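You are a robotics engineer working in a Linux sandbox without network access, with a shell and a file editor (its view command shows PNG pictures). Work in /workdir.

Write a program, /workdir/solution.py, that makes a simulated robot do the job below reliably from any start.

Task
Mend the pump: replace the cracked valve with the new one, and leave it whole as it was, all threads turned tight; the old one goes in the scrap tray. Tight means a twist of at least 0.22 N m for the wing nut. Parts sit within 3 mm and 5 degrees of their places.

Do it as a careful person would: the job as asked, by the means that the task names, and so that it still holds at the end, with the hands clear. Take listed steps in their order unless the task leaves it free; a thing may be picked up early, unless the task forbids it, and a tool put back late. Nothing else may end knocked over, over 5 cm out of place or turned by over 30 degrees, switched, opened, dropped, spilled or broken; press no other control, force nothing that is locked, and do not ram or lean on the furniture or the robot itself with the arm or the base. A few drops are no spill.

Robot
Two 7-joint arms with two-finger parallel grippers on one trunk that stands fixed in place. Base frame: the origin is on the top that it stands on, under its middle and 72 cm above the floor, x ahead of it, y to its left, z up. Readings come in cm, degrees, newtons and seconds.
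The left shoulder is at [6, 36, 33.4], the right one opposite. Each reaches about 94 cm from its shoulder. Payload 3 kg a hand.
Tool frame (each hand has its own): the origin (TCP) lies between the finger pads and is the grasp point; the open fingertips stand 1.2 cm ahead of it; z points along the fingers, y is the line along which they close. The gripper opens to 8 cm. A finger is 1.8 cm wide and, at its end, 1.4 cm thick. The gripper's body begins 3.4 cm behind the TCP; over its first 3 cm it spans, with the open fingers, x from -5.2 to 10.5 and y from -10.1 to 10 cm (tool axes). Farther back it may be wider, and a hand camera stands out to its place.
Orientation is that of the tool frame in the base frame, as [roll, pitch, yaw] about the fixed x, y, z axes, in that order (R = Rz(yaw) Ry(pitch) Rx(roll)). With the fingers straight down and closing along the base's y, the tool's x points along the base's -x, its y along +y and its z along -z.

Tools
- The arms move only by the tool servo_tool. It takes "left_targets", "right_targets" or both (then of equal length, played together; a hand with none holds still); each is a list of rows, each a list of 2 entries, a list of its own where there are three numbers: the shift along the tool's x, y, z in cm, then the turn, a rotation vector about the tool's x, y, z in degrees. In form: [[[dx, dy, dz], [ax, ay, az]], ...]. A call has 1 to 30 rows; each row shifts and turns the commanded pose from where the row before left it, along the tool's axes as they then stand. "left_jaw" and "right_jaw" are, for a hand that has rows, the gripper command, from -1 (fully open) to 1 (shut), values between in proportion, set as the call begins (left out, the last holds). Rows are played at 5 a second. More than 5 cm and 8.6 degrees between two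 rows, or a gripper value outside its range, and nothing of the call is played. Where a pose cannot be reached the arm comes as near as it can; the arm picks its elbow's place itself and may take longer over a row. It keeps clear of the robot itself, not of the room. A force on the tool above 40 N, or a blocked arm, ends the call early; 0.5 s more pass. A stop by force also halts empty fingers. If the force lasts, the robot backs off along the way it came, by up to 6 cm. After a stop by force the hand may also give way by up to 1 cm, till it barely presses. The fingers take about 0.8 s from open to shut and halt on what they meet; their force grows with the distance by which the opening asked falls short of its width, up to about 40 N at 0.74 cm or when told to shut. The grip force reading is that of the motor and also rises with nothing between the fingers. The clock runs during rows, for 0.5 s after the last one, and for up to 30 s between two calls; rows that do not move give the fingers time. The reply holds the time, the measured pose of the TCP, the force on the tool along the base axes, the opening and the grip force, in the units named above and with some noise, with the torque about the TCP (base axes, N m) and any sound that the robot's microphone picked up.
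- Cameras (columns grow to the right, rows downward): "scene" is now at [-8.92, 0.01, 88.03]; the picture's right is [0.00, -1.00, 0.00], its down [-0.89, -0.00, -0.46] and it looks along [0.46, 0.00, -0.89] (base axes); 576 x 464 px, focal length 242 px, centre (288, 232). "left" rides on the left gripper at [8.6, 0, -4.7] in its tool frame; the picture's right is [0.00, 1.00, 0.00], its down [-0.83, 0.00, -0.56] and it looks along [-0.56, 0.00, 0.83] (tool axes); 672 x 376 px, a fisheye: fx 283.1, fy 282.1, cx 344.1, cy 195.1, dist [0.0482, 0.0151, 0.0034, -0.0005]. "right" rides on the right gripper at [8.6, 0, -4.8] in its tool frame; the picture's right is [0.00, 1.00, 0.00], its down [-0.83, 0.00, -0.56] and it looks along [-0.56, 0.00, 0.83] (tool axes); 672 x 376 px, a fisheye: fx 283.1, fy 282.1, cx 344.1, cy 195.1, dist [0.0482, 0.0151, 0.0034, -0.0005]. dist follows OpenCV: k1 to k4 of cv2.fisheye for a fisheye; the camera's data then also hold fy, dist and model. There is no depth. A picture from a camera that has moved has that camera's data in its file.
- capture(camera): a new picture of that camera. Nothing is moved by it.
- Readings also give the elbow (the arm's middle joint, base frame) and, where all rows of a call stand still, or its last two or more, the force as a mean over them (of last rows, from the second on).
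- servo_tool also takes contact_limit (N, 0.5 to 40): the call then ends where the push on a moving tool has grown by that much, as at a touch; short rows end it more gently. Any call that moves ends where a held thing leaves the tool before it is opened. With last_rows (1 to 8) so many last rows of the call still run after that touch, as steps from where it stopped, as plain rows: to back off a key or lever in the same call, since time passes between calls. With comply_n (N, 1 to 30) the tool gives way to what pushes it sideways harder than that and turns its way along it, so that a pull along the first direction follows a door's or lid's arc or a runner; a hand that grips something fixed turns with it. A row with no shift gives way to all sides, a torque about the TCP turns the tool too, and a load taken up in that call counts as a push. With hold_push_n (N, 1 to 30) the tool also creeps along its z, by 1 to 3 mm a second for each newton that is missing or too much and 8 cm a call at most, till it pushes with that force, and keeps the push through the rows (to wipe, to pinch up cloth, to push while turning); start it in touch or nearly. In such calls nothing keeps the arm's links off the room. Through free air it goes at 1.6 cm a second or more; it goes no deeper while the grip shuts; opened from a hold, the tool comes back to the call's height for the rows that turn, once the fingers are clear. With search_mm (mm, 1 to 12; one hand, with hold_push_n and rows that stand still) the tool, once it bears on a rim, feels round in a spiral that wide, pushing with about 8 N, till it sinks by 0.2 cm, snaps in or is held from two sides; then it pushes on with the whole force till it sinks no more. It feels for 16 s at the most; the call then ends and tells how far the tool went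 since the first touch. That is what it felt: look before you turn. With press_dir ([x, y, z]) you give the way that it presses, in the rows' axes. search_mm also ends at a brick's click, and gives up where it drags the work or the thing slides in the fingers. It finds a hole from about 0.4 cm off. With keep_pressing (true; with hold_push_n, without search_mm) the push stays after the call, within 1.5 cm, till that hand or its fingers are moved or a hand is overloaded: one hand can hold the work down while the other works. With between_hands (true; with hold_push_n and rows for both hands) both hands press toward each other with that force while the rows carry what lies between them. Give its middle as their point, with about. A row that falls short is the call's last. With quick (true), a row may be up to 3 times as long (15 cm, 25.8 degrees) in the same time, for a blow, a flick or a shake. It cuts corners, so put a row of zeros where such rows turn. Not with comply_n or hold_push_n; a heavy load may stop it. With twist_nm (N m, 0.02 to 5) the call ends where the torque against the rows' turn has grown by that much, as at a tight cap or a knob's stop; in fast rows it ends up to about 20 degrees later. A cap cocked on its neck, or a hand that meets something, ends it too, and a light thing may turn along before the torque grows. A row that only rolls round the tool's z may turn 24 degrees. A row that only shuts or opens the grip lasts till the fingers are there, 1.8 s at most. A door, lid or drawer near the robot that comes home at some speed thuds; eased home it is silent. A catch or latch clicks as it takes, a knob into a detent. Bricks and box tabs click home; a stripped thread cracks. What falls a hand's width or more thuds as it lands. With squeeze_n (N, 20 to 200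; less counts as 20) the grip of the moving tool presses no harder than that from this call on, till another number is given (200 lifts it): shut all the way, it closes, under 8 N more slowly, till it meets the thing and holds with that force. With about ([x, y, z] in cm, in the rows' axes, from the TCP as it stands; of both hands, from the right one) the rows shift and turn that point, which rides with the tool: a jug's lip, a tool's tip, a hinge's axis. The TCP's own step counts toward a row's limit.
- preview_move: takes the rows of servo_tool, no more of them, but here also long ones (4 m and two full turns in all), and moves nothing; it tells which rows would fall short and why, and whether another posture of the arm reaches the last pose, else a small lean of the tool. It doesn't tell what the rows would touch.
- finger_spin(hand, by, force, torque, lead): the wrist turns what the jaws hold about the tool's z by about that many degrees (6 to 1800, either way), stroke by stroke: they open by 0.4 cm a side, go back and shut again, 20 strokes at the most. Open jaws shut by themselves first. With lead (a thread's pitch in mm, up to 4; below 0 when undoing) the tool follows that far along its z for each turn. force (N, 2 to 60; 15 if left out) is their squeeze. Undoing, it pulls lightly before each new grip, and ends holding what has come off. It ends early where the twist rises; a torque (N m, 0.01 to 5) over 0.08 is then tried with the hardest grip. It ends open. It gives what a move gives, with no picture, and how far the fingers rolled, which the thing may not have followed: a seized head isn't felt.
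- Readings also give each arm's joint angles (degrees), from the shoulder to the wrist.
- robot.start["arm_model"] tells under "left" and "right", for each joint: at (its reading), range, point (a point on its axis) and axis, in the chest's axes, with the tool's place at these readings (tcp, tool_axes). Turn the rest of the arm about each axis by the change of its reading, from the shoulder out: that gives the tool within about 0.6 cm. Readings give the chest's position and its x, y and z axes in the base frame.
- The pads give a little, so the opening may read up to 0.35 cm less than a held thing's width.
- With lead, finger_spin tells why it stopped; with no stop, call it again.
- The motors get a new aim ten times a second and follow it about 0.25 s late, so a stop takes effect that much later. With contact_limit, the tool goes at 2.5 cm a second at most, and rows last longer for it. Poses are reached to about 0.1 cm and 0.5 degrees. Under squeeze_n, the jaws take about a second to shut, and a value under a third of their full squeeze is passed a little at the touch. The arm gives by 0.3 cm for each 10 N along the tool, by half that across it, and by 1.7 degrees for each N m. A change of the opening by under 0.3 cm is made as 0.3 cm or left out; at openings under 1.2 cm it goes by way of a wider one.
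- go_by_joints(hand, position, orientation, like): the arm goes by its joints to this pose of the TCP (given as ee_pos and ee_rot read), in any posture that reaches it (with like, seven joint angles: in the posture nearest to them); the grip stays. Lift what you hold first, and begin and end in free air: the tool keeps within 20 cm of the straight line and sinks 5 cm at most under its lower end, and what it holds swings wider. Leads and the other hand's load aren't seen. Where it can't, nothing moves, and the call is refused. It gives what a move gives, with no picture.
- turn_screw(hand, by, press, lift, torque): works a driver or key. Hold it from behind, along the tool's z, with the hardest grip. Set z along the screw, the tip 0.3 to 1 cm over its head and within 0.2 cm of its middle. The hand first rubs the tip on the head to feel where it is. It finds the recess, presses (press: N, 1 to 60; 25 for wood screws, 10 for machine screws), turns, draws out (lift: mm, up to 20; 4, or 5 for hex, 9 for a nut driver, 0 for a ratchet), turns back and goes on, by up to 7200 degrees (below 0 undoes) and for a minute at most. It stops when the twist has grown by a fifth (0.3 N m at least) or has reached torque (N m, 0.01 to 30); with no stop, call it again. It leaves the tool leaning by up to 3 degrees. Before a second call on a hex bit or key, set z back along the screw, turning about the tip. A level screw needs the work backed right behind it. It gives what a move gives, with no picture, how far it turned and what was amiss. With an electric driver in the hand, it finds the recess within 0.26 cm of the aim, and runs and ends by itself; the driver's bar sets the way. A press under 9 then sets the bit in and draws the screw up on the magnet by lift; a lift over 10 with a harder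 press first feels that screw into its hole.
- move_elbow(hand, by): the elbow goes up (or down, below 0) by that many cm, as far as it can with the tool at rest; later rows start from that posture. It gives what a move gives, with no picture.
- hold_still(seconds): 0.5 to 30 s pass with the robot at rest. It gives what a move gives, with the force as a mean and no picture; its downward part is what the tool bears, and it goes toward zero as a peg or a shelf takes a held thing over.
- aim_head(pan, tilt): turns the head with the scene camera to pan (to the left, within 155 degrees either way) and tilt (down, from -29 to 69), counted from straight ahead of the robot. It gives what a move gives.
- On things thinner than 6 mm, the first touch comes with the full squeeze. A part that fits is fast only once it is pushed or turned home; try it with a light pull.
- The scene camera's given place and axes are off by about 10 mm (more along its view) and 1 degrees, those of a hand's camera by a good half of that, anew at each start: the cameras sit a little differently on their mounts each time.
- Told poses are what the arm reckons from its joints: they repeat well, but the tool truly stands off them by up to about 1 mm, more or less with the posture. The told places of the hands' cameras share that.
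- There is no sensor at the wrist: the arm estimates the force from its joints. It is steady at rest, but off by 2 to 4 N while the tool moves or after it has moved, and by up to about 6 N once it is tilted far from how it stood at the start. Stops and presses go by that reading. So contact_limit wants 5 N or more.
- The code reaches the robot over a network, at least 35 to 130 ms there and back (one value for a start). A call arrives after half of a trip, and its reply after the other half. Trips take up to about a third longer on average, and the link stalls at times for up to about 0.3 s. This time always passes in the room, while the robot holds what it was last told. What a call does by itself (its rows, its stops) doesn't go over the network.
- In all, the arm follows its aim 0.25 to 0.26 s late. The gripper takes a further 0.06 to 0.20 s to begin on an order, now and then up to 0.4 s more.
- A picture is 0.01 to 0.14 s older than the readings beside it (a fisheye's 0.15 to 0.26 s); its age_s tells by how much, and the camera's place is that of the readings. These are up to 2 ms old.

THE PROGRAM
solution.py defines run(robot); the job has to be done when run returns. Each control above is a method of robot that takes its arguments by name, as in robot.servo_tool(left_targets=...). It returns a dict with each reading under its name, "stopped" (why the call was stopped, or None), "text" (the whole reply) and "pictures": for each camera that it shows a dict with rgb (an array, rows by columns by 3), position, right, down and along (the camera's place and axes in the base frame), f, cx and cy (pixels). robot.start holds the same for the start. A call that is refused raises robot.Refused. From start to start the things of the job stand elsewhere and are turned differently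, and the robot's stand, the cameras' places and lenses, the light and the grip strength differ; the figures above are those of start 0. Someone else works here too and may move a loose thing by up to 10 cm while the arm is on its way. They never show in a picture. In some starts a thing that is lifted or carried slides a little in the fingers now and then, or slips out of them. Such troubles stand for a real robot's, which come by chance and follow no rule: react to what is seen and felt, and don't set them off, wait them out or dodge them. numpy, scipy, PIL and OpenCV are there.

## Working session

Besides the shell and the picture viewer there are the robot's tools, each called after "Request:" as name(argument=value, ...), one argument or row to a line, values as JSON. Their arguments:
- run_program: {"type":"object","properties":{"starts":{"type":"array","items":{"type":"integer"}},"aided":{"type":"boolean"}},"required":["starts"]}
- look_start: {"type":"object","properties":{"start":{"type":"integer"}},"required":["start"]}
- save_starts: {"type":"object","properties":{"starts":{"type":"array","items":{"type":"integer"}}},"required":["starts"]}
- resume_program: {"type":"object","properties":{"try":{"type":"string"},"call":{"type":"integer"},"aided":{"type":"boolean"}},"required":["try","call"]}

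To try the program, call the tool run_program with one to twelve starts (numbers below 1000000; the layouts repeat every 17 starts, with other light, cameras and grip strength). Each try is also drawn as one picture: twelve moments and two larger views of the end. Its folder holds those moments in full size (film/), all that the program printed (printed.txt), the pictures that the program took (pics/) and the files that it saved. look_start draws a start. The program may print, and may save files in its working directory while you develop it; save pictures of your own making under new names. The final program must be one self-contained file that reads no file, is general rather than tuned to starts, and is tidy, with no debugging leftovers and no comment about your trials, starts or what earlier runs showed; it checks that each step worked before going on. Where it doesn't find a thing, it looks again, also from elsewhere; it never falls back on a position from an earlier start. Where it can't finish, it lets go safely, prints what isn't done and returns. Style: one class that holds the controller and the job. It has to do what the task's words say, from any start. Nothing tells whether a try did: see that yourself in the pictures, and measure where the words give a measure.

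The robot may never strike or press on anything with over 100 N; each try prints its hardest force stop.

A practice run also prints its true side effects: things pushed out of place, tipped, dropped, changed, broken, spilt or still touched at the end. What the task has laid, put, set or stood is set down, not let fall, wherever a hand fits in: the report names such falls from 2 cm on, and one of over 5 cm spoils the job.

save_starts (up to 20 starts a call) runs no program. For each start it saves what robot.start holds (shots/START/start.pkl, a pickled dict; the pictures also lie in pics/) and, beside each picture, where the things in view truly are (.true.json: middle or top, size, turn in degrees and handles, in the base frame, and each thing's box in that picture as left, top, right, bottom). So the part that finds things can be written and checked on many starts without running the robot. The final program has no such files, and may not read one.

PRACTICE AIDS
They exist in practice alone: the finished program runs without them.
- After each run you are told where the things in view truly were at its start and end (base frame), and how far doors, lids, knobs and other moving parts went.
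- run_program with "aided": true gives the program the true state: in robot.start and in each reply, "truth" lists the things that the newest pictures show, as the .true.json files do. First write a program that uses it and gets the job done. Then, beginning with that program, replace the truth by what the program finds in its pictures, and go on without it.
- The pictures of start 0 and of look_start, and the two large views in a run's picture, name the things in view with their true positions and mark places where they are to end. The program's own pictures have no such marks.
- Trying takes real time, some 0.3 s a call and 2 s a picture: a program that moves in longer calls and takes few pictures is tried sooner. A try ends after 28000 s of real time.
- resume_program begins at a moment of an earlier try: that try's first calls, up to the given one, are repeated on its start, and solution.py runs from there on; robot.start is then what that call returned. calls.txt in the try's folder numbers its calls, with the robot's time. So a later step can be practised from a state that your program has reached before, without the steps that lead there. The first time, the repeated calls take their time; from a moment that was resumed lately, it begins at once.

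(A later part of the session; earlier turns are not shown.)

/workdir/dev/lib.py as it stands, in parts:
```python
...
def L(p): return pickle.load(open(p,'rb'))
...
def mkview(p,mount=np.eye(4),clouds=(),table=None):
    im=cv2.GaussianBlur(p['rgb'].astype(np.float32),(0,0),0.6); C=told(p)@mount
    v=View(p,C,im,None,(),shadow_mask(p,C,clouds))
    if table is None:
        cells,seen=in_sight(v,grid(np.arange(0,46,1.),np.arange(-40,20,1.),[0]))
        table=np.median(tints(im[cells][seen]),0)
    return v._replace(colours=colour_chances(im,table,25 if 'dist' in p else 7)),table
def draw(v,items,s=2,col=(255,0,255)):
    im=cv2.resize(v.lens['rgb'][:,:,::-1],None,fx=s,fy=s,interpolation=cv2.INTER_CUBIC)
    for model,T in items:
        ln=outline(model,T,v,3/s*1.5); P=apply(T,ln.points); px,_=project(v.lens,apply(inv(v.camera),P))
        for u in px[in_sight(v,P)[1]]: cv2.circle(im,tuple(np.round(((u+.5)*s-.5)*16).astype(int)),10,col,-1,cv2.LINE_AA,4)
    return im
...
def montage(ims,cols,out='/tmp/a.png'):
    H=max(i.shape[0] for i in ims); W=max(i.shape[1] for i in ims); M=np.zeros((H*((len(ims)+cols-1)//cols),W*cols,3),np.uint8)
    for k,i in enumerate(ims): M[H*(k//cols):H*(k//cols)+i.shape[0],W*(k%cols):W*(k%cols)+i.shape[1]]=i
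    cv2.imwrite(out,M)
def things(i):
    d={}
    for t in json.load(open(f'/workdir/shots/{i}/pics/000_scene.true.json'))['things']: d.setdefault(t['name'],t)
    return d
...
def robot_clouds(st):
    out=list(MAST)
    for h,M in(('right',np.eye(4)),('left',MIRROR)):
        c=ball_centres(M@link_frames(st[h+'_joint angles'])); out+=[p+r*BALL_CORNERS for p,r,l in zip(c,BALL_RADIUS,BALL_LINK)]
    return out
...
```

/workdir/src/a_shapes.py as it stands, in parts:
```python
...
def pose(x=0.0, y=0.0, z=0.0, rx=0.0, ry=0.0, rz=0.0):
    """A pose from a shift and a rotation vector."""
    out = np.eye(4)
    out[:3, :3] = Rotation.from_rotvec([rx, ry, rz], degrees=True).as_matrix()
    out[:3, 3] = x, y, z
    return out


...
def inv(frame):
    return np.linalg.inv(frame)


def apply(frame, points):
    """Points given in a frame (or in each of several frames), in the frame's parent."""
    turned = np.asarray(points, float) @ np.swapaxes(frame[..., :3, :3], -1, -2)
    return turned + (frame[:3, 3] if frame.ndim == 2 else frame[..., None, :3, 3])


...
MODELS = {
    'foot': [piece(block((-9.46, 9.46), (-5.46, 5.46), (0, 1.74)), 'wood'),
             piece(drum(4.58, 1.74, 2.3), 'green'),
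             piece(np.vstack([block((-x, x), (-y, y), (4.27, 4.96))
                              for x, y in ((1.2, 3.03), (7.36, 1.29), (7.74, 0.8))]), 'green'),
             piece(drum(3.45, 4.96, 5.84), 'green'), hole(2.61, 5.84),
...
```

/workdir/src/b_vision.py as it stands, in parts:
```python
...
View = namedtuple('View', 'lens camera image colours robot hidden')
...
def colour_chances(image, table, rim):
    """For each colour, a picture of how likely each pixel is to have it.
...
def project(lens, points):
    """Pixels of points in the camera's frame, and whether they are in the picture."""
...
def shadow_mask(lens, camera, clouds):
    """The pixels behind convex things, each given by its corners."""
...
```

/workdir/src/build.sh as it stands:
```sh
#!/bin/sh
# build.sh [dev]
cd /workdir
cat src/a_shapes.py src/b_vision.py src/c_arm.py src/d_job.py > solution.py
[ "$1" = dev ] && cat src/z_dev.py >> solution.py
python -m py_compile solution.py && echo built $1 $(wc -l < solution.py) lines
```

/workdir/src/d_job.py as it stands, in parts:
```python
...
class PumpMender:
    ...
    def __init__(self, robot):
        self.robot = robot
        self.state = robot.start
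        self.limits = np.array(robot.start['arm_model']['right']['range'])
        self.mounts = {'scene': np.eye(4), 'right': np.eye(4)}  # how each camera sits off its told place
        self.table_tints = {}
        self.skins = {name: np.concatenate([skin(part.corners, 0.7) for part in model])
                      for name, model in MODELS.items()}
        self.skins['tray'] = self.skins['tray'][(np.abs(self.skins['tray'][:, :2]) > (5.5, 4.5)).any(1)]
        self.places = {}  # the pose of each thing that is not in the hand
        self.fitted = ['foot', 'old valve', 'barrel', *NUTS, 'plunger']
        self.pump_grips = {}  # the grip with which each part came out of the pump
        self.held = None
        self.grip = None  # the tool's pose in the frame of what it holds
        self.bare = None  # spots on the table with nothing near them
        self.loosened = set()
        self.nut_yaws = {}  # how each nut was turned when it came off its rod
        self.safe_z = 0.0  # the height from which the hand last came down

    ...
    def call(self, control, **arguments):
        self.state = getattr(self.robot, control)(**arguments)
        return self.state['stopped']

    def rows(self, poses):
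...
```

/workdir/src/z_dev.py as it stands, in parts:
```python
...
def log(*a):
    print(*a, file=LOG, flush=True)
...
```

Request:
run_program(
  starts=[0,1,2,4],
  aided=true,
)

```text
start 0: the program crashed; ended at 0 s after 1 calls; force stops 0; side effects: none; picture: runs/012_start0/film.png
truly, at the start (base frame, cm): new valve middle [11.8, -11.1, 1.1], turned -87.0 degrees; pump barrel middle [13.9, 10.0, 12.6], turned -90.0 degrees; pump plunger middle [17.0, 10.0, 17.9], turned -90.0 degrees; wing nut middle [17.0, 16.4, 20.1], turned -90.0 degrees; wing nut middle [17.0, 3.6, 20.1], turned -90.0 degrees; scrap top [21.5, -23.0, 0.4], turned -92.0 degrees; leaflet middle [47.8, 32.5, 13.3], turned -83.0 degrees
truly, at the end (base frame, cm): new valve middle [11.8, -11.1, 1.1], turned -87.0 degrees; pump barrel middle [13.9, 10.0, 12.6], turned -90.0 degrees; pump plunger middle [17.0, 10.0, 17.9], turned -90.0 degrees; wing nut middle [17.0, 16.4, 20.1], turned -90.0 degrees; wing nut middle [17.0, 3.6, 20.1], turned -90.0 degrees; scrap top [21.5, -23.0, 0.4], turned -92.0 degrees; leaflet middle [47.8, 32.5, 13.3], turned -83.0 degrees
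Traceback (most recent call last):
  File "solution.py", line 1226, in run
    try: d.run()
         ~~~~~^^
  File "solution.py", line 1136, in run
    while steps and self.attempt(*steps[0]):
                    ~~~~~~~~~~~~^^^^^^^^^^^
  File "solution.py", line 1127, in attempt
    step()
    ~~~~^^
  File "solution.py", line 1197, in go
    try: step()
         ~~~~^^
  File "solution.py", line 820, in survey
    view = self.find_pump()
  File "solution.py", line 778, in find_pump
    view = self.look('scene')
  File "solution.py", line 1207, in look
    s.flush(); v = super().look(camera); truth = s.state.get('truth') or []
                   ~~~~~~~~~~~~^^^^^^^^
  File "solution.py", line 677, in look
    robot = [*MAST, *(apply(self.tool @ pose(rz=side) @ pose(y=self.width / 2), part.corners)
            ^^^^^^^^^^^^^^^^^^^^^^^^^^^^^^^^^^^^^^^^^^^^^^^^^^^^^^^^^^^^^^^^^^^^^^^^^^^^^^^^^
  File "solution.py", line 677, in <genexpr>
    robot = [*MAST, *(apply(self.tool @ pose(rz=side) @ pose(y=self.width / 2), part.corners)
                            ^^^^^^^^^
  File "solution.py", line 511, in tool
    frame = pose(*self.state['right_ee_pos'])
                  ~~~~~~~~~~^^^^^^^^^^^^^^^^
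KeyError: 'right_ee_pos'

During handling of the above exception, another exception occurred:

Traceback (most recent call last):
  File "solution.py", line 1228, in run
    d.flush(); import resource; log('END', d.state['t'], 'cpu', time.process_time(), 'MB', resource.getrusage(0).ru_maxrss // 1024)
                                           ~~~~~~~^^^^^
KeyError: 't'

start 1: the program crashed; ended at 0 s after 1 calls; force stops 0; side effects: none; picture: runs/012_start1/film.png
truly, at the start (base frame, cm): new valve middle [17.4, -2.5, 1.1], turned 149.0 degrees; pump barrel middle [8.9, 15.0, 12.6], turned -90.0 degrees; pump plunger middle [12.0, 15.0, 17.9], turned -90.0 degrees; wing nut middle [12.0, 21.4, 20.1], turned -90.0 degrees; wing nut middle [12.0, 8.6, 20.1], turned -90.0 degrees; scrap top [4.0, -21.0, 0.4], turned 0.0 degrees; leaflet middle [35.8, 34.5, 13.3], turned -77.0 degrees
truly, at the end (base frame, cm): new valve middle [17.4, -2.5, 1.1], turned 149.0 degrees; pump barrel middle [8.9, 15.0, 12.6], turned -90.0 degrees; pump plunger middle [12.0, 15.0, 17.9], turned -90.0 degrees; wing nut middle [12.0, 21.4, 20.1], turned -90.0 degrees; wing nut middle [12.0, 8.6, 20.1], turned -90.0 degrees; scrap top [4.0, -21.0, 0.4], turned 0.0 degrees; leaflet middle [35.8, 34.5, 13.3], turned -77.0 degrees
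Traceback (most recent call last):
  File "solution.py", line 1226, in run
    try: d.run()
         ~~~~~^^
  File "solution.py", line 1136, in run
    while steps and self.attempt(*steps[0]):
                    ~~~~~~~~~~~~^^^^^^^^^^^
  File "solution.py", line 1127, in attempt
    step()
    ~~~~^^
  File "solution.py", line 1197, in go
    try: step()
         ~~~~^^
  File "solution.py", line 820, in survey
    view = self.find_pump()
  File "solution.py", line 778, in find_pump
    view = self.look('scene')
  File "solution.py", line 1207, in look
    s.flush(); v = super().look(camera); truth = s.state.get('truth') or []
                   ~~~~~~~~~~~~^^^^^^^^
  File "solution.py", line 677, in look
    robot = [*MAST, *(apply(self.tool @ pose(rz=side) @ pose(y=self.width / 2), part.corners)
            ^^^^^^^^^^^^^^^^^^^^^^^^^^^^^^^^^^^^^^^^^^^^^^^^^^^^^^^^^^^^^^^^^^^^^^^^^^^^^^^^^
  File "solution.py", line 677, in <genexpr>
    robot = [*MAST, *(apply(self.tool @ pose(rz=side) @ pose(y=self.width / 2), part.corners)
                            ^^^^^^^^^
  File "solution.py", line 511, in tool
    frame = pose(*self.state['right_ee_pos'])
                  ~~~~~~~~~~^^^^^^^^^^^^^^^^
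KeyError: 'right_ee_pos'

During handling of the above exception, another exception occurred:

Traceback (most recent call last):
  File "solution.py", line 1228, in run
    d.flush(); import resource; log('END', d.state['t'], 'cpu', time.process_time(), 'MB', resource.getrusage(0).ru_maxrss // 1024)
                                           ~~~~~~~^^^^^
KeyError: 't'

start 2: the program crashed; ended at 0 s after 1 calls; force stops 0; side effects: none; picture: runs/012_start2/film.png
truly, at the start (base frame, cm): new valve middle [19.5, -6.9, 1.1], turned -126.0 degrees; pump barrel middle [8.9, 15.0, 12.6], turned -90.0 degrees; pump plunger middle [12.0, 15.0, 17.9], turned -90.0 degrees; wing nut middle [12.0, 21.4, 20.1], turned -90.0 degrees; wing nut middle [12.0, 8.6, 20.1], turned -90.0 degrees; scrap top [4.0, -21.0, 0.4], turned 0.0 degrees; leaflet middle [31.5, 41.5, 13.3], turned -75.0 degrees
truly, at the end (base frame, cm): new valve middle [19.5, -6.9, 1.1], turned -126.0 degrees; pump barrel middle [8.9, 15.0, 12.6], turned -90.0 degrees; pump plunger middle [12.0, 15.0, 17.9], turned -90.0 degrees; wing nut middle [12.0, 21.4, 20.1], turned -90.0 degrees; wing nut middle [12.0, 8.6, 20.1], turned -90.0 degrees; scrap top [4.0, -21.0, 0.4], turned 0.0 degrees; leaflet middle [31.5, 41.5, 13.3], turned -75.0 degrees
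Traceback (most recent call last):
  File "solution.py", line 1226, in run
    try: d.run()
         ~~~~~^^
  File "solution.py", line 1136, in run
    while steps and self.attempt(*steps[0]):
                    ~~~~~~~~~~~~^^^^^^^^^^^
  File "solution.py", line 1127, in attempt
    step()
    ~~~~^^
  File "solution.py", line 1197, in go
    try: step()
         ~~~~^^
  File "solution.py", line 820, in survey
    view = self.find_pump()
  File "solution.py", line 778, in find_pump
    view = self.look('scene')
  File "solution.py", line 1207, in look
    s.flush(); v = super().look(camera); truth = s.state.get('truth') or []
                   ~~~~~~~~~~~~^^^^^^^^
  File "solution.py", line 677, in look
    robot = [*MAST, *(apply(self.tool @ pose(rz=side) @ pose(y=self.width / 2), part.corners)
            ^^^^^^^^^^^^^^^^^^^^^^^^^^^^^^^^^^^^^^^^^^^^^^^^^^^^^^^^^^^^^^^^^^^^^^^^^^^^^^^^^
  File "solution.py", line 677, in <genexpr>
    robot = [*MAST, *(apply(self.tool @ pose(rz=side) @ pose(y=self.width / 2), part.corners)
                            ^^^^^^^^^
  File "solution.py", line 511, in tool
    frame = pose(*self.state['right_ee_pos'])
                  ~~~~~~~~~~^^^^^^^^^^^^^^^^
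KeyError: 'right_ee_pos'

During handling of the above exception, another exception occurred:

Traceback (most recent call last):
  File "solution.py", line 1228, in run
    d.flush(); import resource; log('END', d.state['t'], 'cpu', time.process_time(), 'MB', resource.getrusage(0).ru_maxrss // 1024)
                                           ~~~~~~~^^^^^
KeyError: 't'

start 4: the program crashed; ended at 0 s after 1 calls; force stops 0; side effects: none; picture: runs/012_start4/film.png
truly, at the start (base frame, cm): new valve middle [21.8, -8.5, 1.1], turned -160.0 degrees; pump barrel middle [8.9, 5.0, 12.6], turned -90.0 degrees; pump plunger middle [12.0, 5.0, 17.9], turned -90.0 degrees; wing nut middle [12.0, 11.4, 20.1], turned -90.0 degrees; wing nut middle [12.0, -1.4, 20.1], turned -90.0 degrees; scrap top [20.4, -24.4, 0.4], turned -115.0 degrees; leaflet middle [36.3, 35.5, 13.3], turned -78.0 degrees
truly, at the end (base frame, cm): new valve middle [21.8, -8.5, 1.1], turned -160.0 degrees; pump barrel middle [8.9, 5.0, 12.6], turned -90.0 degrees; pump plunger middle [12.0, 5.0, 17.9], turned -90.0 degrees; wing nut middle [12.0, 11.4, 20.1], turned -90.0 degrees; wing nut middle [12.0, -1.4, 20.1], turned -90.0 degrees; scrap top [20.4, -24.4, 0.4], turned -115.0 degrees; leaflet middle [36.3, 35.5, 13.3], turned -78.0 degrees
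Traceback (most recent call last):
  File "solution.py", line 1226, in run
    try: d.run()
         ~~~~~^^
  File "solution.py", line 1136, in run
    while steps and self.attempt(*steps[0]):
                    ~~~~~~~~~~~~^^^^^^^^^^^
  File "solution.py", line 1127, in attempt
    step()
    ~~~~^^
  File "solution.py", line 1197, in go
    try: step()
         ~~~~^^
  File "solution.py", line 820, in survey
    view = self.find_pump()
  File "solution.py", line 778, in find_pump
    view = self.look('scene')
  File "solution.py", line 1207, in look
    s.flush(); v = super().look(camera); truth = s.state.get('truth') or []
                   ~~~~~~~~~~~~^^^^^^^^
  File "solution.py", line 677, in look
    robot = [*MAST, *(apply(self.tool @ pose(rz=side) @ pose(y=self.width / 2), part.corners)
            ^^^^^^^^^^^^^^^^^^^^^^^^^^^^^^^^^^^^^^^^^^^^^^^^^^^^^^^^^^^^^^^^^^^^^^^^^^^^^^^^^
  File "solution.py", line 677, in <genexpr>
    robot = [*MAST, *(apply(self.tool @ pose(rz=side) @ pose(y=self.width / 2), part.corners)
                            ^^^^^^^^^
  File "solution.py", line 511, in tool
    frame = pose(*self.state['right_ee_pos'])
                  ~~~~~~~~~~^^^^^^^^^^^^^^^^
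KeyError: 'right_ee_pos'

During handling of the above exception, another exception occurred:

Traceback (most recent call last):
  File "solution.py", line 1228, in run
    d.flush(); import resource; log('END', d.state['t'], 'cpu', time.process_time(), 'MB', resource.getrusage(0).ru_maxrss // 1024)
                                           ~~~~~~~^^^^^
KeyError: 't'
```

```bash
cd /workdir; python - <<'EOF'
p='src/d_job.py'; s=open(p).read()
def rep(a,b,cnt=1):
    global s
    assert s.count(a)>=1,a
    s=s.replace(a,b,cnt)
rep("""        self.state = getattr(self.robot, control)(**arguments)
        return self.state['stopped']
""","""        reply = getattr(self.robot, control)(**arguments)
        self.state.update(reply)
        return reply.get('stopped')
""")
rep("self.state = robot.start\n","self.state = dict(robot.start)\n")
open(p,'w').write(s)
EOF
src/build.sh dev; rm -rf runs/012_*
```

```text
built dev 1229 lines
```

Request:
run_program(
  starts=[1],
  aided=true,
)

```text
start 1: the program ran to its end; ended at 314 s after 225 calls; force stops 0; side effects: gp valve old is still touched; picture: runs/013_start1/film.png
truly, at the start (base frame, cm): new valve middle [17.4, -2.5, 1.1], turned 149.0 degrees; pump barrel middle [8.9, 15.0, 12.6], turned -90.0 degrees; pump plunger middle [12.0, 15.0, 17.9], turned -90.0 degrees; wing nut middle [12.0, 21.4, 20.1], turned -90.0 degrees; wing nut middle [12.0, 8.6, 20.1], turned -90.0 degrees; scrap top [4.0, -21.0, 0.4], turned 0.0 degrees; leaflet middle [35.8, 34.5, 13.3], turned -77.0 degrees
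truly, at the end (base frame, cm): new valve middle [17.4, -2.5, 1.1], turned 149.0 degrees; pump barrel middle [43.9, -20.1, 7.3], turned -89.0 degrees; pump plunger middle [38.0, -41.2, 8.1], turned -90.0 degrees; wing nut middle [34.2, -2.0, 1.2], turned 169.0 degrees; cracked valve middle [44.9, -47.9, 10.0], turned -43.0 degrees; scrap top [4.0, -21.0, 0.4], turned 0.0 degrees
Trying to take out the old valve: the tray is never where it was seen
Trying to take out the old valve: the arm has no clear way there
Trying to take out the old valve: the arm has no clear way there
Trying to take out the old valve: the arm has no clear way there
Trying to take out the old valve: the arm has no clear way there
Not done: take out the old valve, put in the new valve, put in the barrel, put in the near nut, put in the far nut, put in the plunger, clear the hand
```

```bash
cd /workdir; grep -v '^#' runs/013_start1/log.txt | cut -c1-210 | head -120
```

```text
=== find the things (snap_0) t=0.0 cpu=1
   view_1 scene new[17.4,-2.5,1.1]/149/0 barrel[8.9,15.0,12.6]/-90/0 plunger[12.0,15.0,17.9]/-90/0 nut[12.0,21.4,20.1]/-90/0 nut[12.0,8.6,20.1]/-90/0 scrap[4.0,-21.0,0.4]/0/0
      locate pump span (26, 36, 0) -> [13.41 14.46 -0.   -0.03 -0.   90.07] score 0.52 share 0.83 cpu 1.0
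      reach [12.04 10.7  34.  ] yaw 70 lean [-0.  0.] room 4.0 of 9 cpu 0.2
   view_8 right new[17.4,-2.5,1.1]/149/0 barrel[8.9,15.0,12.6]/-90/0 plunger[12.0,15.0,17.9]/-90/0 nut[12.0,21.4,20.1]/-90/0 nut[12.0,8.6,20.1]/-90/0 scrap[4.0,-21.0,0.4]/0/0
      locate pump span (6, 6, 2.4) -> [11.69 14.37  0.86  0.03  0.19 90.  ] score 0.54 share 0.85 cpu 0.6
      reach [15.45 13.   34.  ] yaw 160 lean [0. 0.] room 4.0 of 9 cpu 0.2
   view_14 right new[17.4,-2.5,1.1]/149/0 barrel[8.9,15.0,12.6]/-90/0 plunger[12.0,15.0,17.9]/-90/0 nut[12.0,21.4,20.1]/-90/0 nut[12.0,8.6,20.1]/-90/0 scrap[4.0,-21.0,0.4]/0/0
      locate pump span (6, 6, 2.4) -> [12.74 14.77  0.79 -0.29 -0.31 90.02] score 0.45 share 0.85 cpu 0.7
      reach [14.43 11.15 34.  ] yaw 115 lean [-0.  0.] room 4.0 of 9 cpu 0.2
   view_20 right new[17.4,-2.5,1.1]/149/0 barrel[8.9,15.0,12.6]/-90/0 plunger[12.0,15.0,17.9]/-90/0 nut[12.0,21.4,20.1]/-90/0 nut[12.0,8.6,20.1]/-90/0 scrap[4.0,-21.0,0.4]/0/0
      locate pump span (6, 6, 2.4) -> [12.36 14.32  0.78 -0.44  0.06 90.02] score 0.48 share 0.83 cpu 0.7
      calibrated [12.01 15.04  0.    0.   -0.   89.94] mount [-0.03 -0.04  1.05 -0.34 -0.02  0.09]
      locate leaflet span (40, 40, 0) -> [ 34.85  34.22   0.     0.01  -0.   103.41] score 0.81 share 0.86 cpu 0.3
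      locate new valve span (40, 40, 0) -> [17.38 -2.53 -0.    0.    0.   -0.1 ] score 0.43 share 0.97 cpu 0.1
      locate tray span (40, 40, 0) -> [  3.24 -21.24  -0.    -0.    -0.    94.21] score 0.56 share 0.61 cpu 1.5
=== take out the plunger (snap_20) t=22.2 cpu=7
      reach [12.01 15.04 25.15] yaw 90 lean [-0. -0.] room 1.6 of 6 cpu 0.2
   view_26 right new[17.4,-2.5,1.1]/149/0 barrel[8.9,15.0,12.6]/-90/0 plunger[12.0,15.0,17.9]/-90/0 nut[12.0,21.4,20.1]/-90/0 nut[12.0,8.6,20.1]/-90/0 scrap[4.0,-21.0,0.4]/0/0
      pump [11.99 15.06  0.    0.   -0.   89.92] 
      reach [ 38.04 -41.07  15.26] yaw 90 lean [-0.  0.] room 4.0 of 80 cpu 0.3
   view_42 right new[17.4,-2.5,1.1]/149/0 barrel[8.9,15.0,12.6]/-90/0 plunger[38.1,-41.0,12.1]/-90/0 nut[12.0,21.4,20.1]/-90/0 nut[12.0,8.6,20.1]/-90/0 scrap[4.0,-21.0,0.4]/0/0 tray[4.0,-21.0,1.1]/0/0
      locate plunger span (0.3, 0.3, 0.3) -> [ 38.06 -40.81   4.01   0.34  -0.25  89.95] score 0.56 share 0.84 cpu 0.2
      load moved in hand by [ 0.13 -0.04 -0.08  0.06 -0.38  0.02]
   view_48 right new[17.4,-2.5,1.1]/149/0 barrel[8.9,15.0,12.6]/-90/0 plunger[38.0,-41.2,8.1]/-90/0 nut[12.0,21.4,20.1]/-90/0 nut[12.0,8.6,20.1]/-90/0 scrap[4.0,-21.0,0.4]/0/0 tray[4.0,-21.0,1.1]/0/0
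      locate plunger span (1.5, 1.5, 0) -> [ 37.94 -41.07  -0.     0.06  -0.05  89.98] score 0.50 share 0.91 cpu 0.1
=== take out the near nut (snap_48) t=61.6 cpu=8
      reach [14.1   6.75 21.5 ] yaw 5 lean [0. 0.] room 1.4 of 216 cpu 0.7
   view_54 right new[17.4,-2.5,1.1]/149/0 barrel[8.9,15.0,12.6]/-90/0 plunger[38.0,-41.2,8.1]/-90/0 nut[12.0,21.4,20.1]/-90/0 nut[12.0,8.6,20.1]/-90/0 scrap[4.0,-21.0,0.4]/0/0 tray[4.0,-21.0,1.1]/0/0
      pump [12.04 15.04 -0.    0.   -0.   89.93] 
      locate nut span (0, 0, 0.9) -> [12.05  8.66 18.89 -0.04  0.03 90.79] score 0.46 share 0.83 cpu 0.1
      reach [14.15  6.73 21.5 ] yaw 5 lean [0. 0.] room 1.5 of 216 cpu 0.6
   view_69 right new[17.4,-2.5,1.1]/149/0 barrel[8.9,15.0,12.6]/-90/0 plunger[38.0,-41.2,8.1]/-90/0 nut[12.0,21.4,20.1]/-90/0 nut[12.0,8.6,20.8]/168/0 scrap[4.0,-21.0,0.4]/0/0 tray[4.0,-21.0,1.1]/0/0
      pump [12.03 15.04 -0.    0.   -0.   89.92] 
      locate nut span (0, 0, 0.9) -> [ 12.03   8.67  19.66   0.1    0.03 168.96] score 0.48 share 0.90 cpu 0.1
      reach [12.03  8.67 21.16] yaw 184 lean [-0.01 -0.07] room 2.2 of 18 cpu 0.4
   view_75 right new[17.4,-2.5,1.1]/149/0 barrel[8.9,15.0,12.6]/-90/0 plunger[38.0,-41.2,8.1]/-90/0 nut[12.0,21.4,20.1]/-90/0 nut[12.0,8.6,20.8]/168/0 scrap[4.0,-21.0,0.4]/0/0 tray[4.0,-21.0,1.1]/0/0
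      pump [12.01 15.   -0.    0.   -0.   89.94] 
      reach [34.07 -2.01  1.51] yaw 184 lean [0.11 0.07] room 3.8 of 80 cpu 0.3
   view_90 right new[17.4,-2.5,1.1]/149/0 barrel[8.9,15.0,12.6]/-90/0 plunger[38.0,-41.2,8.1]/-90/0 nut[12.0,21.4,20.1]/-90/0 nut[34.1,-2.0,5.2]/169/0 scrap[4.0,-21.0,0.4]/0/0 tray[4.0,-21.0,1.1]/0/0
      locate nut span (0.3, 0.3, 0.3) -> [ 33.96  -1.98   3.93   1.92  -0.56 169.03] score 0.42 share 0.92 cpu 0.1
      load moved in hand by [ 0.1   0.03 -0.11 -0.27 -1.26  0.06]
   view_96 right new[17.4,-2.5,1.1]/149/0 barrel[8.9,15.0,12.6]/-90/0 plunger[38.0,-41.2,8.1]/-90/0 nut[12.0,21.4,20.1]/-90/0 nut[34.2,-2.0,1.2]/169/0 scrap[4.0,-21.0,0.4]/0/0 tray[4.0,-21.0,1.1]/0/0
      locate nut span (1.5, 1.5, 0) -> [ 34.17  -2.    -0.     0.     0.   168.69] score 0.49 share 0.93 cpu 0.1
=== take out the far nut (snap_96) t=136.9 cpu=11
      reach [13.76 23.56 21.64] yaw 100 lean [ -0. -10.] room 1.4 of 216 cpu 0.9
   view_102 right new[17.4,-2.5,1.1]/149/0 barrel[8.9,15.0,12.6]/-90/0 plunger[38.0,-41.2,8.1]/-90/0 nut[12.0,21.4,20.1]/-90/0 nut[34.2,-2.0,1.2]/169/0 cra[12.0,15.0,6.0]/-90/0 scrap[4.0,-21.0,0.4]/0/0
      pump [11.99 15.07 -0.    0.   -0.   89.93] 
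      locate nut span (0, 0, 0.9) -> [11.98 21.47 18.89  0.04  0.03 90.12] score 0.44 share 0.87 cpu 0.1
      reach [13.74 23.63 21.64] yaw 100 lean [ -0. -10.] room 1.3 of 216 cpu 0.7
   view_120 right new[17.4,-2.5,1.1]/149/0 barrel[8.9,15.0,12.6]/-90/0 plunger[38.0,-41.2,8.1]/-90/0 nut[12.0,21.4,20.8]/85/0 nut[34.2,-2.0,1.2]/169/0 cra[12.0,15.0,6.1]/-90/0 scrap[4.0,-21.0,0.4]/0/0
      pump [11.98 15.1  -0.    0.   -0.   89.86] 
      locate nut span (0, 0, 0.9) -> [11.97 21.5  19.63 -0.02  0.03 85.34] score 0.46 share 0.92 cpu 0.1
      reach [11.97 21.51 21.13] yaw 100 lean [-0.02  0.03] room 1.7 of 18 cpu 0.2
   view_127 right new[17.4,-2.5,1.1]/149/0 barrel[8.9,15.0,12.6]/-90/0 plunger[38.0,-41.2,8.1]/-90/0 nut[12.0,21.4,20.8]/85/0 nut[34.2,-2.0,1.2]/169/0 cra[12.0,15.0,6.1]/-90/0 scrap[4.0,-21.0,0.4]/0/0
      pump [12.   15.08 -0.    0.   -0.   89.8 ] 
      reach [41.01  3.96  1.49] yaw 100 lean [0.02 0.47] room 3.3 of 80 cpu 0.3
   view_142 right new[17.4,-2.5,1.1]/149/0 barrel[8.9,15.0,12.6]/-90/0 plunger[38.0,-41.2,8.1]/-90/0 nut[41.0,4.0,4.6]/87/1 nut[34.2,-2.0,1.2]/169/0 scrap[4.0,-21.0,0.4]/0/0 tray[4.0,-21.0,1.1]/0/0
      locate nut span (0.3, 0.3, 0.3) -> [41.07  3.95  3.63  8.12 -6.06 85.95] score 0.42 share 0.59 cpu 0.1
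      load moved in hand by [-0.14 -0.07 -0.25  1.68 -9.08  0.86]
   view_148 right new[17.4,-2.5,1.1]/149/0 barrel[8.9,15.0,12.6]/-90/0 plunger[38.0,-41.2,8.1]/-90/0 nut[41.0,4.2,1.2]/88/0 nut[34.2,-2.0,1.2]/169/0 scrap[4.0,-21.0,0.4]/0/0
      locate nut span (1.5, 1.5, 0) -> [40.97  4.25 -0.   -0.   -0.   87.7 ] score 0.50 share 0.87 cpu 0.1
=== take out the barrel (snap_148) t=210.2 cpu=15
      reach [12.   15.08 18.3 ] yaw 132 lean [ 0. -0.] room 0.9 of 4 cpu 0.4
   view_154 right new[17.4,-2.5,1.1]/149/0 barrel[8.9,15.0,12.6]/-90/0 plunger[38.0,-41.2,8.1]/-90/0 nut[41.0,4.2,1.2]/88/0 nut[34.2,-2.0,1.2]/169/0 scrap[4.0,-21.0,0.4]/0/0
      pump [11.98 15.05 -0.    0.   -0.   89.78] 
      reach [ 47.04 -20.03  12.93] yaw 132 lean [-0.  -0.1] room 4.0 of 80 cpu 0.5
   view_169 right new[17.4,-2.5,1.1]/149/0 barrel[43.8,-20.0,11.0]/-90/0 plunger[38.0,-41.2,8.1]/-90/0 nut[41.0,4.2,1.2]/88/0 nut[34.2,-2.0,1.2]/169/0 scrap[4.0,-21.0,0.4]/0/0
      locate barrel span (0.3, 0.3, 0.3) -> [ 46.78 -19.91   3.61   0.12   0.    88.96] score 0.24 share 0.66 cpu 0.4
      load moved in hand by [ 0.1   0.04 -0.07  0.   -0.14 -0.72]
   view_175 right new[17.4,-2.5,1.1]/149/0 barrel[43.9,-20.1,7.3]/-89/0 plunger[38.0,-41.2,8.1]/-90/0 nut[41.0,4.2,1.2]/88/0 nut[34.2,-2.0,1.2]/169/0 cra[12.0,15.0,6.1]/-90/0 scrap[4.0,-21.0,0.4]/0/0
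      locate barrel span (1.5, 1.5, 0) -> [ 47.   -19.98  -0.01   0.04  -0.02  90.88] score 0.31 share 0.74 cpu 0.3
=== take out the old valve (snap_175) t=243.2 cpu=17
      reach [11.98 15.05  7.35] yaw 132 lean [ 0. -0.] room 0.9 of 60 cpu 0.4
   view_180 right new[17.4,-2.5,1.1]/149/0 barrel[43.9,-20.1,7.3]/-89/0 plunger[38.0,-41.2,8.1]/-90/0 nut[41.0,4.2,1.2]/88/0 nut[34.2,-2.0,1.2]/169/0 cra[12.0,15.0,6.1]/-90/0 scrap[4.0,-21.0,0.4]/0/0 tray[4.0,-
      pump [11.99 15.06 -0.    0.   -0.   89.77] 
      reach [  3.27 -19.76   3.75] yaw 90 lean [-0. 40.] room 0.8 of 720 cpu 0.5
   view_194 right new[17.4,-2.5,1.1]/149/0 barrel[43.9,-20.1,7.3]/-89/0 plunger[38.0,-41.2,8.1]/-90/0 nut[41.0,4.2,1.2]/88/0 nut[34.2,-2.0,1.2]/169/0 cra[3.1,-20.7,10.9]/-140/40 scrap[4.0,-21.0,0.4]/0/0 tray[4.
      locate tray span (2.5, 2.5, 0) -> [  3.87 -21.73   0.    -0.     0.    11.87] score 0.32 share 0.46 cpu 0.1
      reach [  6.03 -18.92   3.75] yaw 75 lean [-0. 40.] room 0.7 of 720 cpu 0.3
   view_199 right new[17.4,-2.5,1.1]/149/0 barrel[43.9,-20.1,7.3]/-89/0 plunger[38.0,-41.2,8.1]/-90/0 nut[41.0,4.2,1.2]/88/0 nut[34.2,-2.0,1.2]/169/0 cra[5.8,-19.6,10.8]/-154/40 scrap[4.0,-21.0,0.4]/0/0 tray[4.
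      locate tray span (2.5, 2.5, 0) -> [  3.22 -20.66   0.    -0.     0.    89.95] score 0.37 share 0.43 cpu 0.1
      locate tray span (13, 13, 0) -> [  3.22 -20.66   0.    -0.     0.    89.95] score 0.37 share 0.43 cpu 0.2
   view_200 scene new[17.4,-2.5,1.1]/149/0 barrel[43.9,-20.1,7.3]/-89/0 plunger[38.0,-41.2,8.1]/-90/0 cra[5.8,-19.6,10.8]/-154/40 tray[4.0,-21.0,1.1]/0/0
      locate tray span (40, 40, 0) -> [ 22.96 -18.22   0.     0.    -0.    81.01] score 0.40 share 0.47 cpu 1.5
      reach [ 24.06 -18.54   3.62] yaw 345 lean [-0. 30.] room 1.8 of 720 cpu 0.7
   view_206 right new[17.4,-2.5,1.1]/149/0 barrel[43.9,-20.1,7.3]/-89/0 plunger[38.0,-41.2,8.1]/-90/0 nut[41.0,4.2,1.2]/88/0 nut[34.2,-2.0,1.2]/169/0 cra[23.4,-18.4,10.7]/119/30 scrap[4.0,-21.0,0.4]/0/0 tray[4.
      locate tray span (2.5, 2.5, 0) -> [ 22.07 -19.89   0.    -0.     0.     0.02] score 0.33 share 0.37 cpu 0.1
      locate tray span (13, 13, 0) -> [ 10.15 -22.06  -0.    -0.    -0.   145.92] score 0.18 share 0.19 cpu 0.2
   view_207 scene new[17.4,-2.5,1.1]/149/0 barrel[43.9,-20.1,7.3]/-89/0 plunger[38.0,-41.2,8.1]/-90/0 nut[41.0,4.2,1.2]/88/0 nut[34.2,-2.0,1.2]/169/0 cra[23.4,-18.4,10.7]/119/30 scrap[4.0,-21.0,0.4]/0/0 tray[4.
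      locate tray span (40, 40, 0) -> [  3.42 -21.26  -0.    -0.    -0.    90.11] score 0.58 share 0.62 cpu 1.6
      reach [  3.44 -19.79   3.75] yaw 90 lean [-0. 40.] room 0.8 of 720 cpu 0.5
   view_212 right new[17.4,-2.5,1.1]/149/0 barrel[43.9,-20.1,7.3]/-89/0 plunger[38.0,-41.2,8.1]/-90/0 cra[3.5,-20.6,10.8]/-140/40 scrap[4.0,-21.0,0.4]/0/0 tray[4.0,-21.0,1.1]/0/0
      locate tray span (2.5, 2.5, 0) -> [  4.58 -21.58  -0.    -0.     0.    12.14] score 0.34 share 0.43 cpu 0.1
      locate tray span (13, 13, 0) -> [  4.58 -21.58  -0.    -0.     0.    12.14] score 0.34 share 0.43 cpu 0.2
   view_213 scene new[17.4,-2.5,1.1]/149/0 barrel[43.9,-20.1,7.3]/-89/0 plunger[38.0,-41.2,8.1]/-90/0 cra[3.5,-20.6,10.8]/-140/40 tray[4.0,-21.0,1.1]/0/0
      locate tray span (40, 40, 0) -> [ 44.58 -48.01  -0.     0.     0.   127.52] score 0.65 share 0.58 cpu 1.5
      reach [ 45.16 -47.98   3.25] yaw 180 lean [  0. -15.] room 1.7 of 720 cpu 1.1
   view_219 right new[17.4,-2.5,1.1]/149/0 barrel[43.9,-20.1,7.3]/-89/0 plunger[38.0,-41.2,8.1]/-90/0 nut[34.2,-2.0,1.2]/169/0 cra[44.9,-47.9,10.0]/-43/15
      locate tray span (2.5, 2.5, 0) -> [ 41.32 -49.42   0.    -0.01  -0.02  90.28] score 0.39 share 0.42 cpu 0.1
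      locate tray span (13, 13, 0) -> [ 40.28 -50.47   0.     0.    -0.01  -0.03] score 0.48 share 0.41 cpu 0.2
   view_220 scene new[17.4,-2.5,1.1]/149/0 barrel[43.9,-20.1,7.3]/-89/0 plunger[38.0,-41.2,8.1]/-90/0 nut[34.2,-2.0,1.2]/169/0 cra[44.9,-47.9,10.0]/-43/15 scrap[4.0,-21.0,0.4]/0/0
      locate tray span (40, 40, 0) -> [  3.92 -20.57  -0.    -0.    -0.     0.19] score 0.66 share 0.91 cpu 1.4
!!!  RuntimeError('the tray is never where it was seen') ['remove:1091', 'scrap:939']
=== take out the old valve (snap_221) t=304.7 cpu=29
!!!  RuntimeError('the arm has no clear way there') ['remove:1091', 'scrap:926', 'reach:1219', 'reach:657']
=== take out the old valve (snap_222) t=307.1 cpu=30
!!!  RuntimeError('the arm has no clear way there') ['remove:1091', 'scrap:926', 'reach:1219', 'reach:657']
=== take out the old valve (snap_223) t=309.6 cpu=32
!!!  RuntimeError('the arm has no clear way there') ['remove:1091', 'scrap:926', 'reach:1219', 'reach:657']
=== take out the old valve (snap_224) t=311.9 cpu=33
!!!  RuntimeError('the arm has no clear way there') ['remove:1091', 'scrap:926', 'reach:1219', 'reach:657']
END 314.3 cpu 34.861738061 MB 214
```

View /workdir/runs/013_start1/film.png

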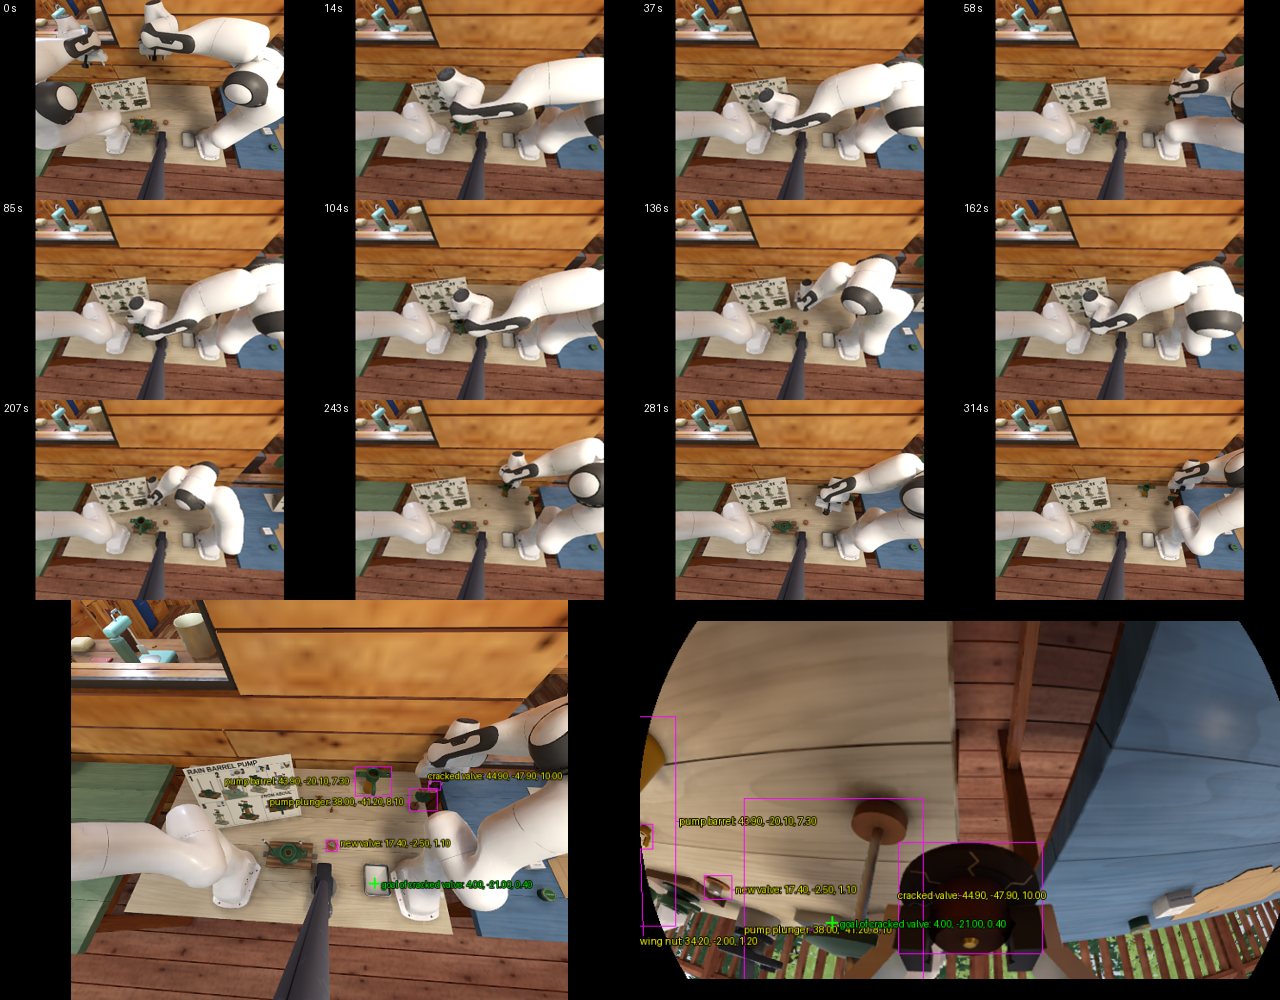

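```bash
cd /workdir
cat >> dev/lib.py <<'EOF'
def V(path):
    d=L(path); p=d['lens']; im=cv2.GaussianBlur(p['rgb'].astype(np.float32),(0,0),0.6)
    v=View(p,d['camera'],im,None,d['robot'],shadow_mask(p,d['camera'],d['robot']))
    t=d['state']['table_tints'][d['name']]
    return v._replace(colours=colour_chances(im,t,25 if 'dist' in p else 7)),d
EOF
cat > /tmp/t.py <<'EOF'
exec(open('/workdir/dev/lib.py').read())
ims=[]
for n in (194,206,180,48):
    v,d=V(f'runs/013_start1/view_{n}.pkl'); ims.append(draw(v,[(MODELS['tray'],pose(4,-21))],1))
for n in (1,220):
    v,d=V(f'runs/013_start1/view_{n}.pkl'); im=draw(v,[],5); ims.append(im[1380:1756,1480:2152])
montage(ims,2)
EOF
python /tmp/t.py
```

```text
(no output)
```

View /tmp/a.png

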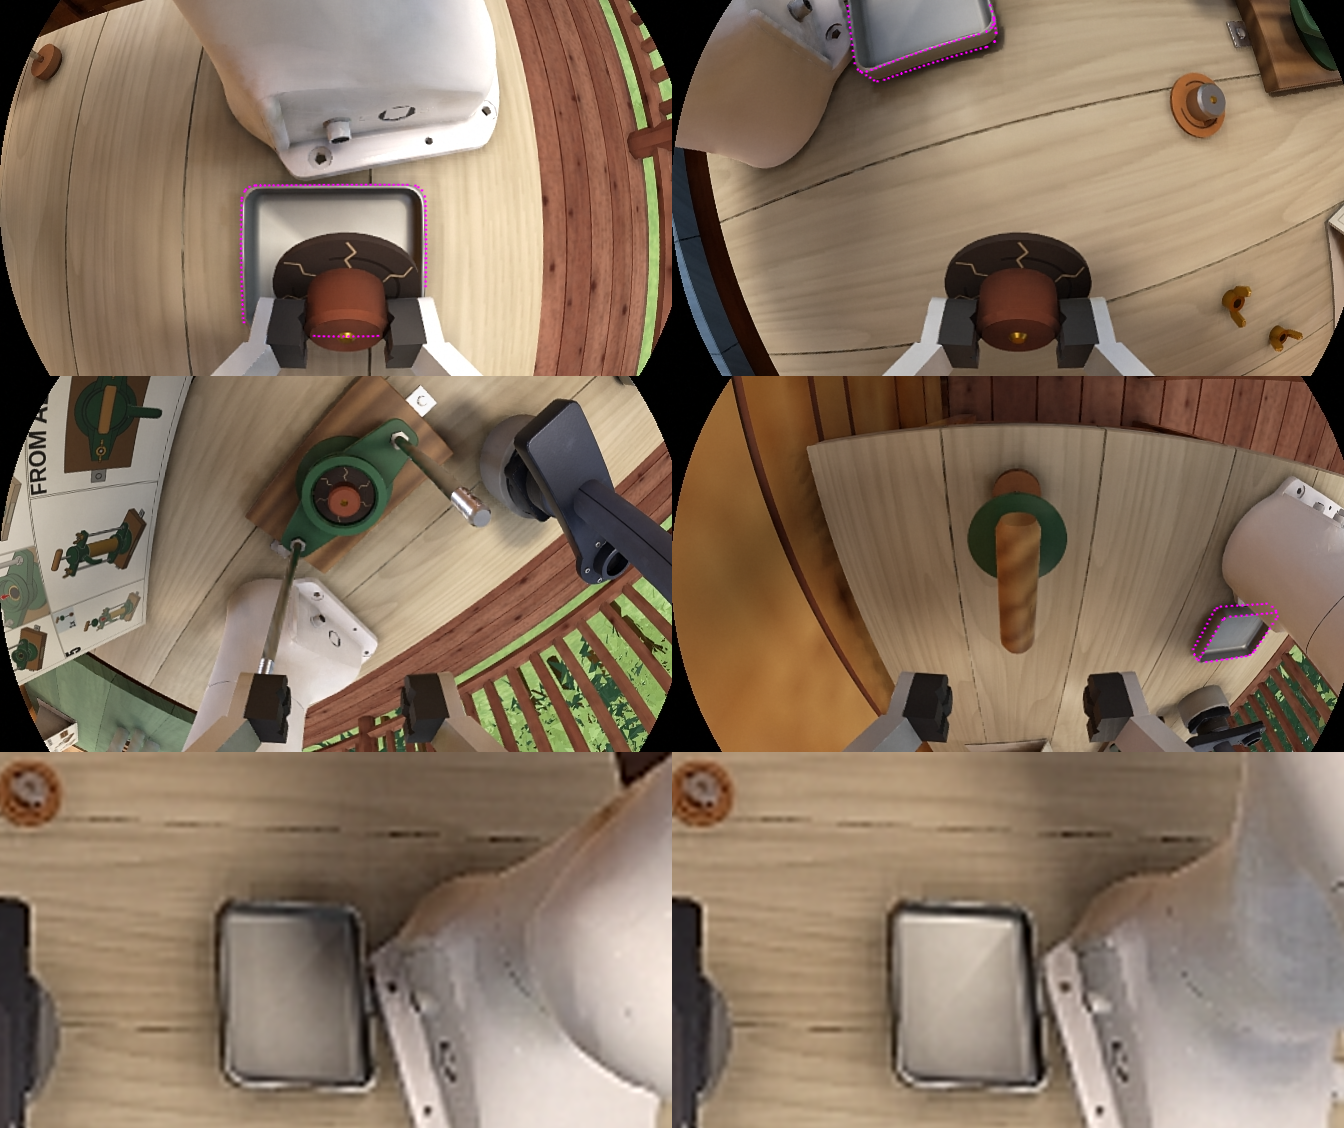

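```bash
cd /workdir; cat > /tmp/t.py <<'EOF'
exec(open('/workdir/dev/lib.py').read())
ims=[]
def g(m): return cv2.cvtColor((m.clip(0,1.5)*170).astype(np.uint8),cv2.COLOR_GRAY2BGR)
for n in (194,206,199):
    v,d=V(f'runs/013_start1/view_{n}.pkl')
    ims+= [cv2.resize(x,(336,188),interpolation=cv2.INTER_AREA) for x in (draw(v,[],1),g(v.colours['steel']),g(v.colours['paper']),g(v.colours['table']))]
for i in range(17):
    st=L(f'shots/{i}/start.pkl'); p=st['pictures']['scene']; v,t=mkview(p,clouds=robot_clouds(st)); c=things(i)['scrap']['top']
    u=project(p,apply(inv(v.camera),np.array([c])))[0][0].round().astype(int); sl=np.s_[u[1]-31:u[1]+31,u[0]-37:u[0]+37]
    ims.append(cv2.resize(np.hstack([p['rgb'][sl][:,:,::-1],g(v.colours['steel'][sl]),g(v.colours['paper'][sl])]),(336,94)))
M=np.zeros((188*3+94*5,336*4,3),np.uint8)
for k,i in enumerate(ims):
    y=188*(k//4) if k<12 else 188*3+94*((k-12)//4); M[y:y+i.shape[0],336*(k%4):336*(k%4+1)]=i
cv2.imwrite('/tmp/a.png',M)
EOF
python /tmp/t.py
```

```text
(no output)
```

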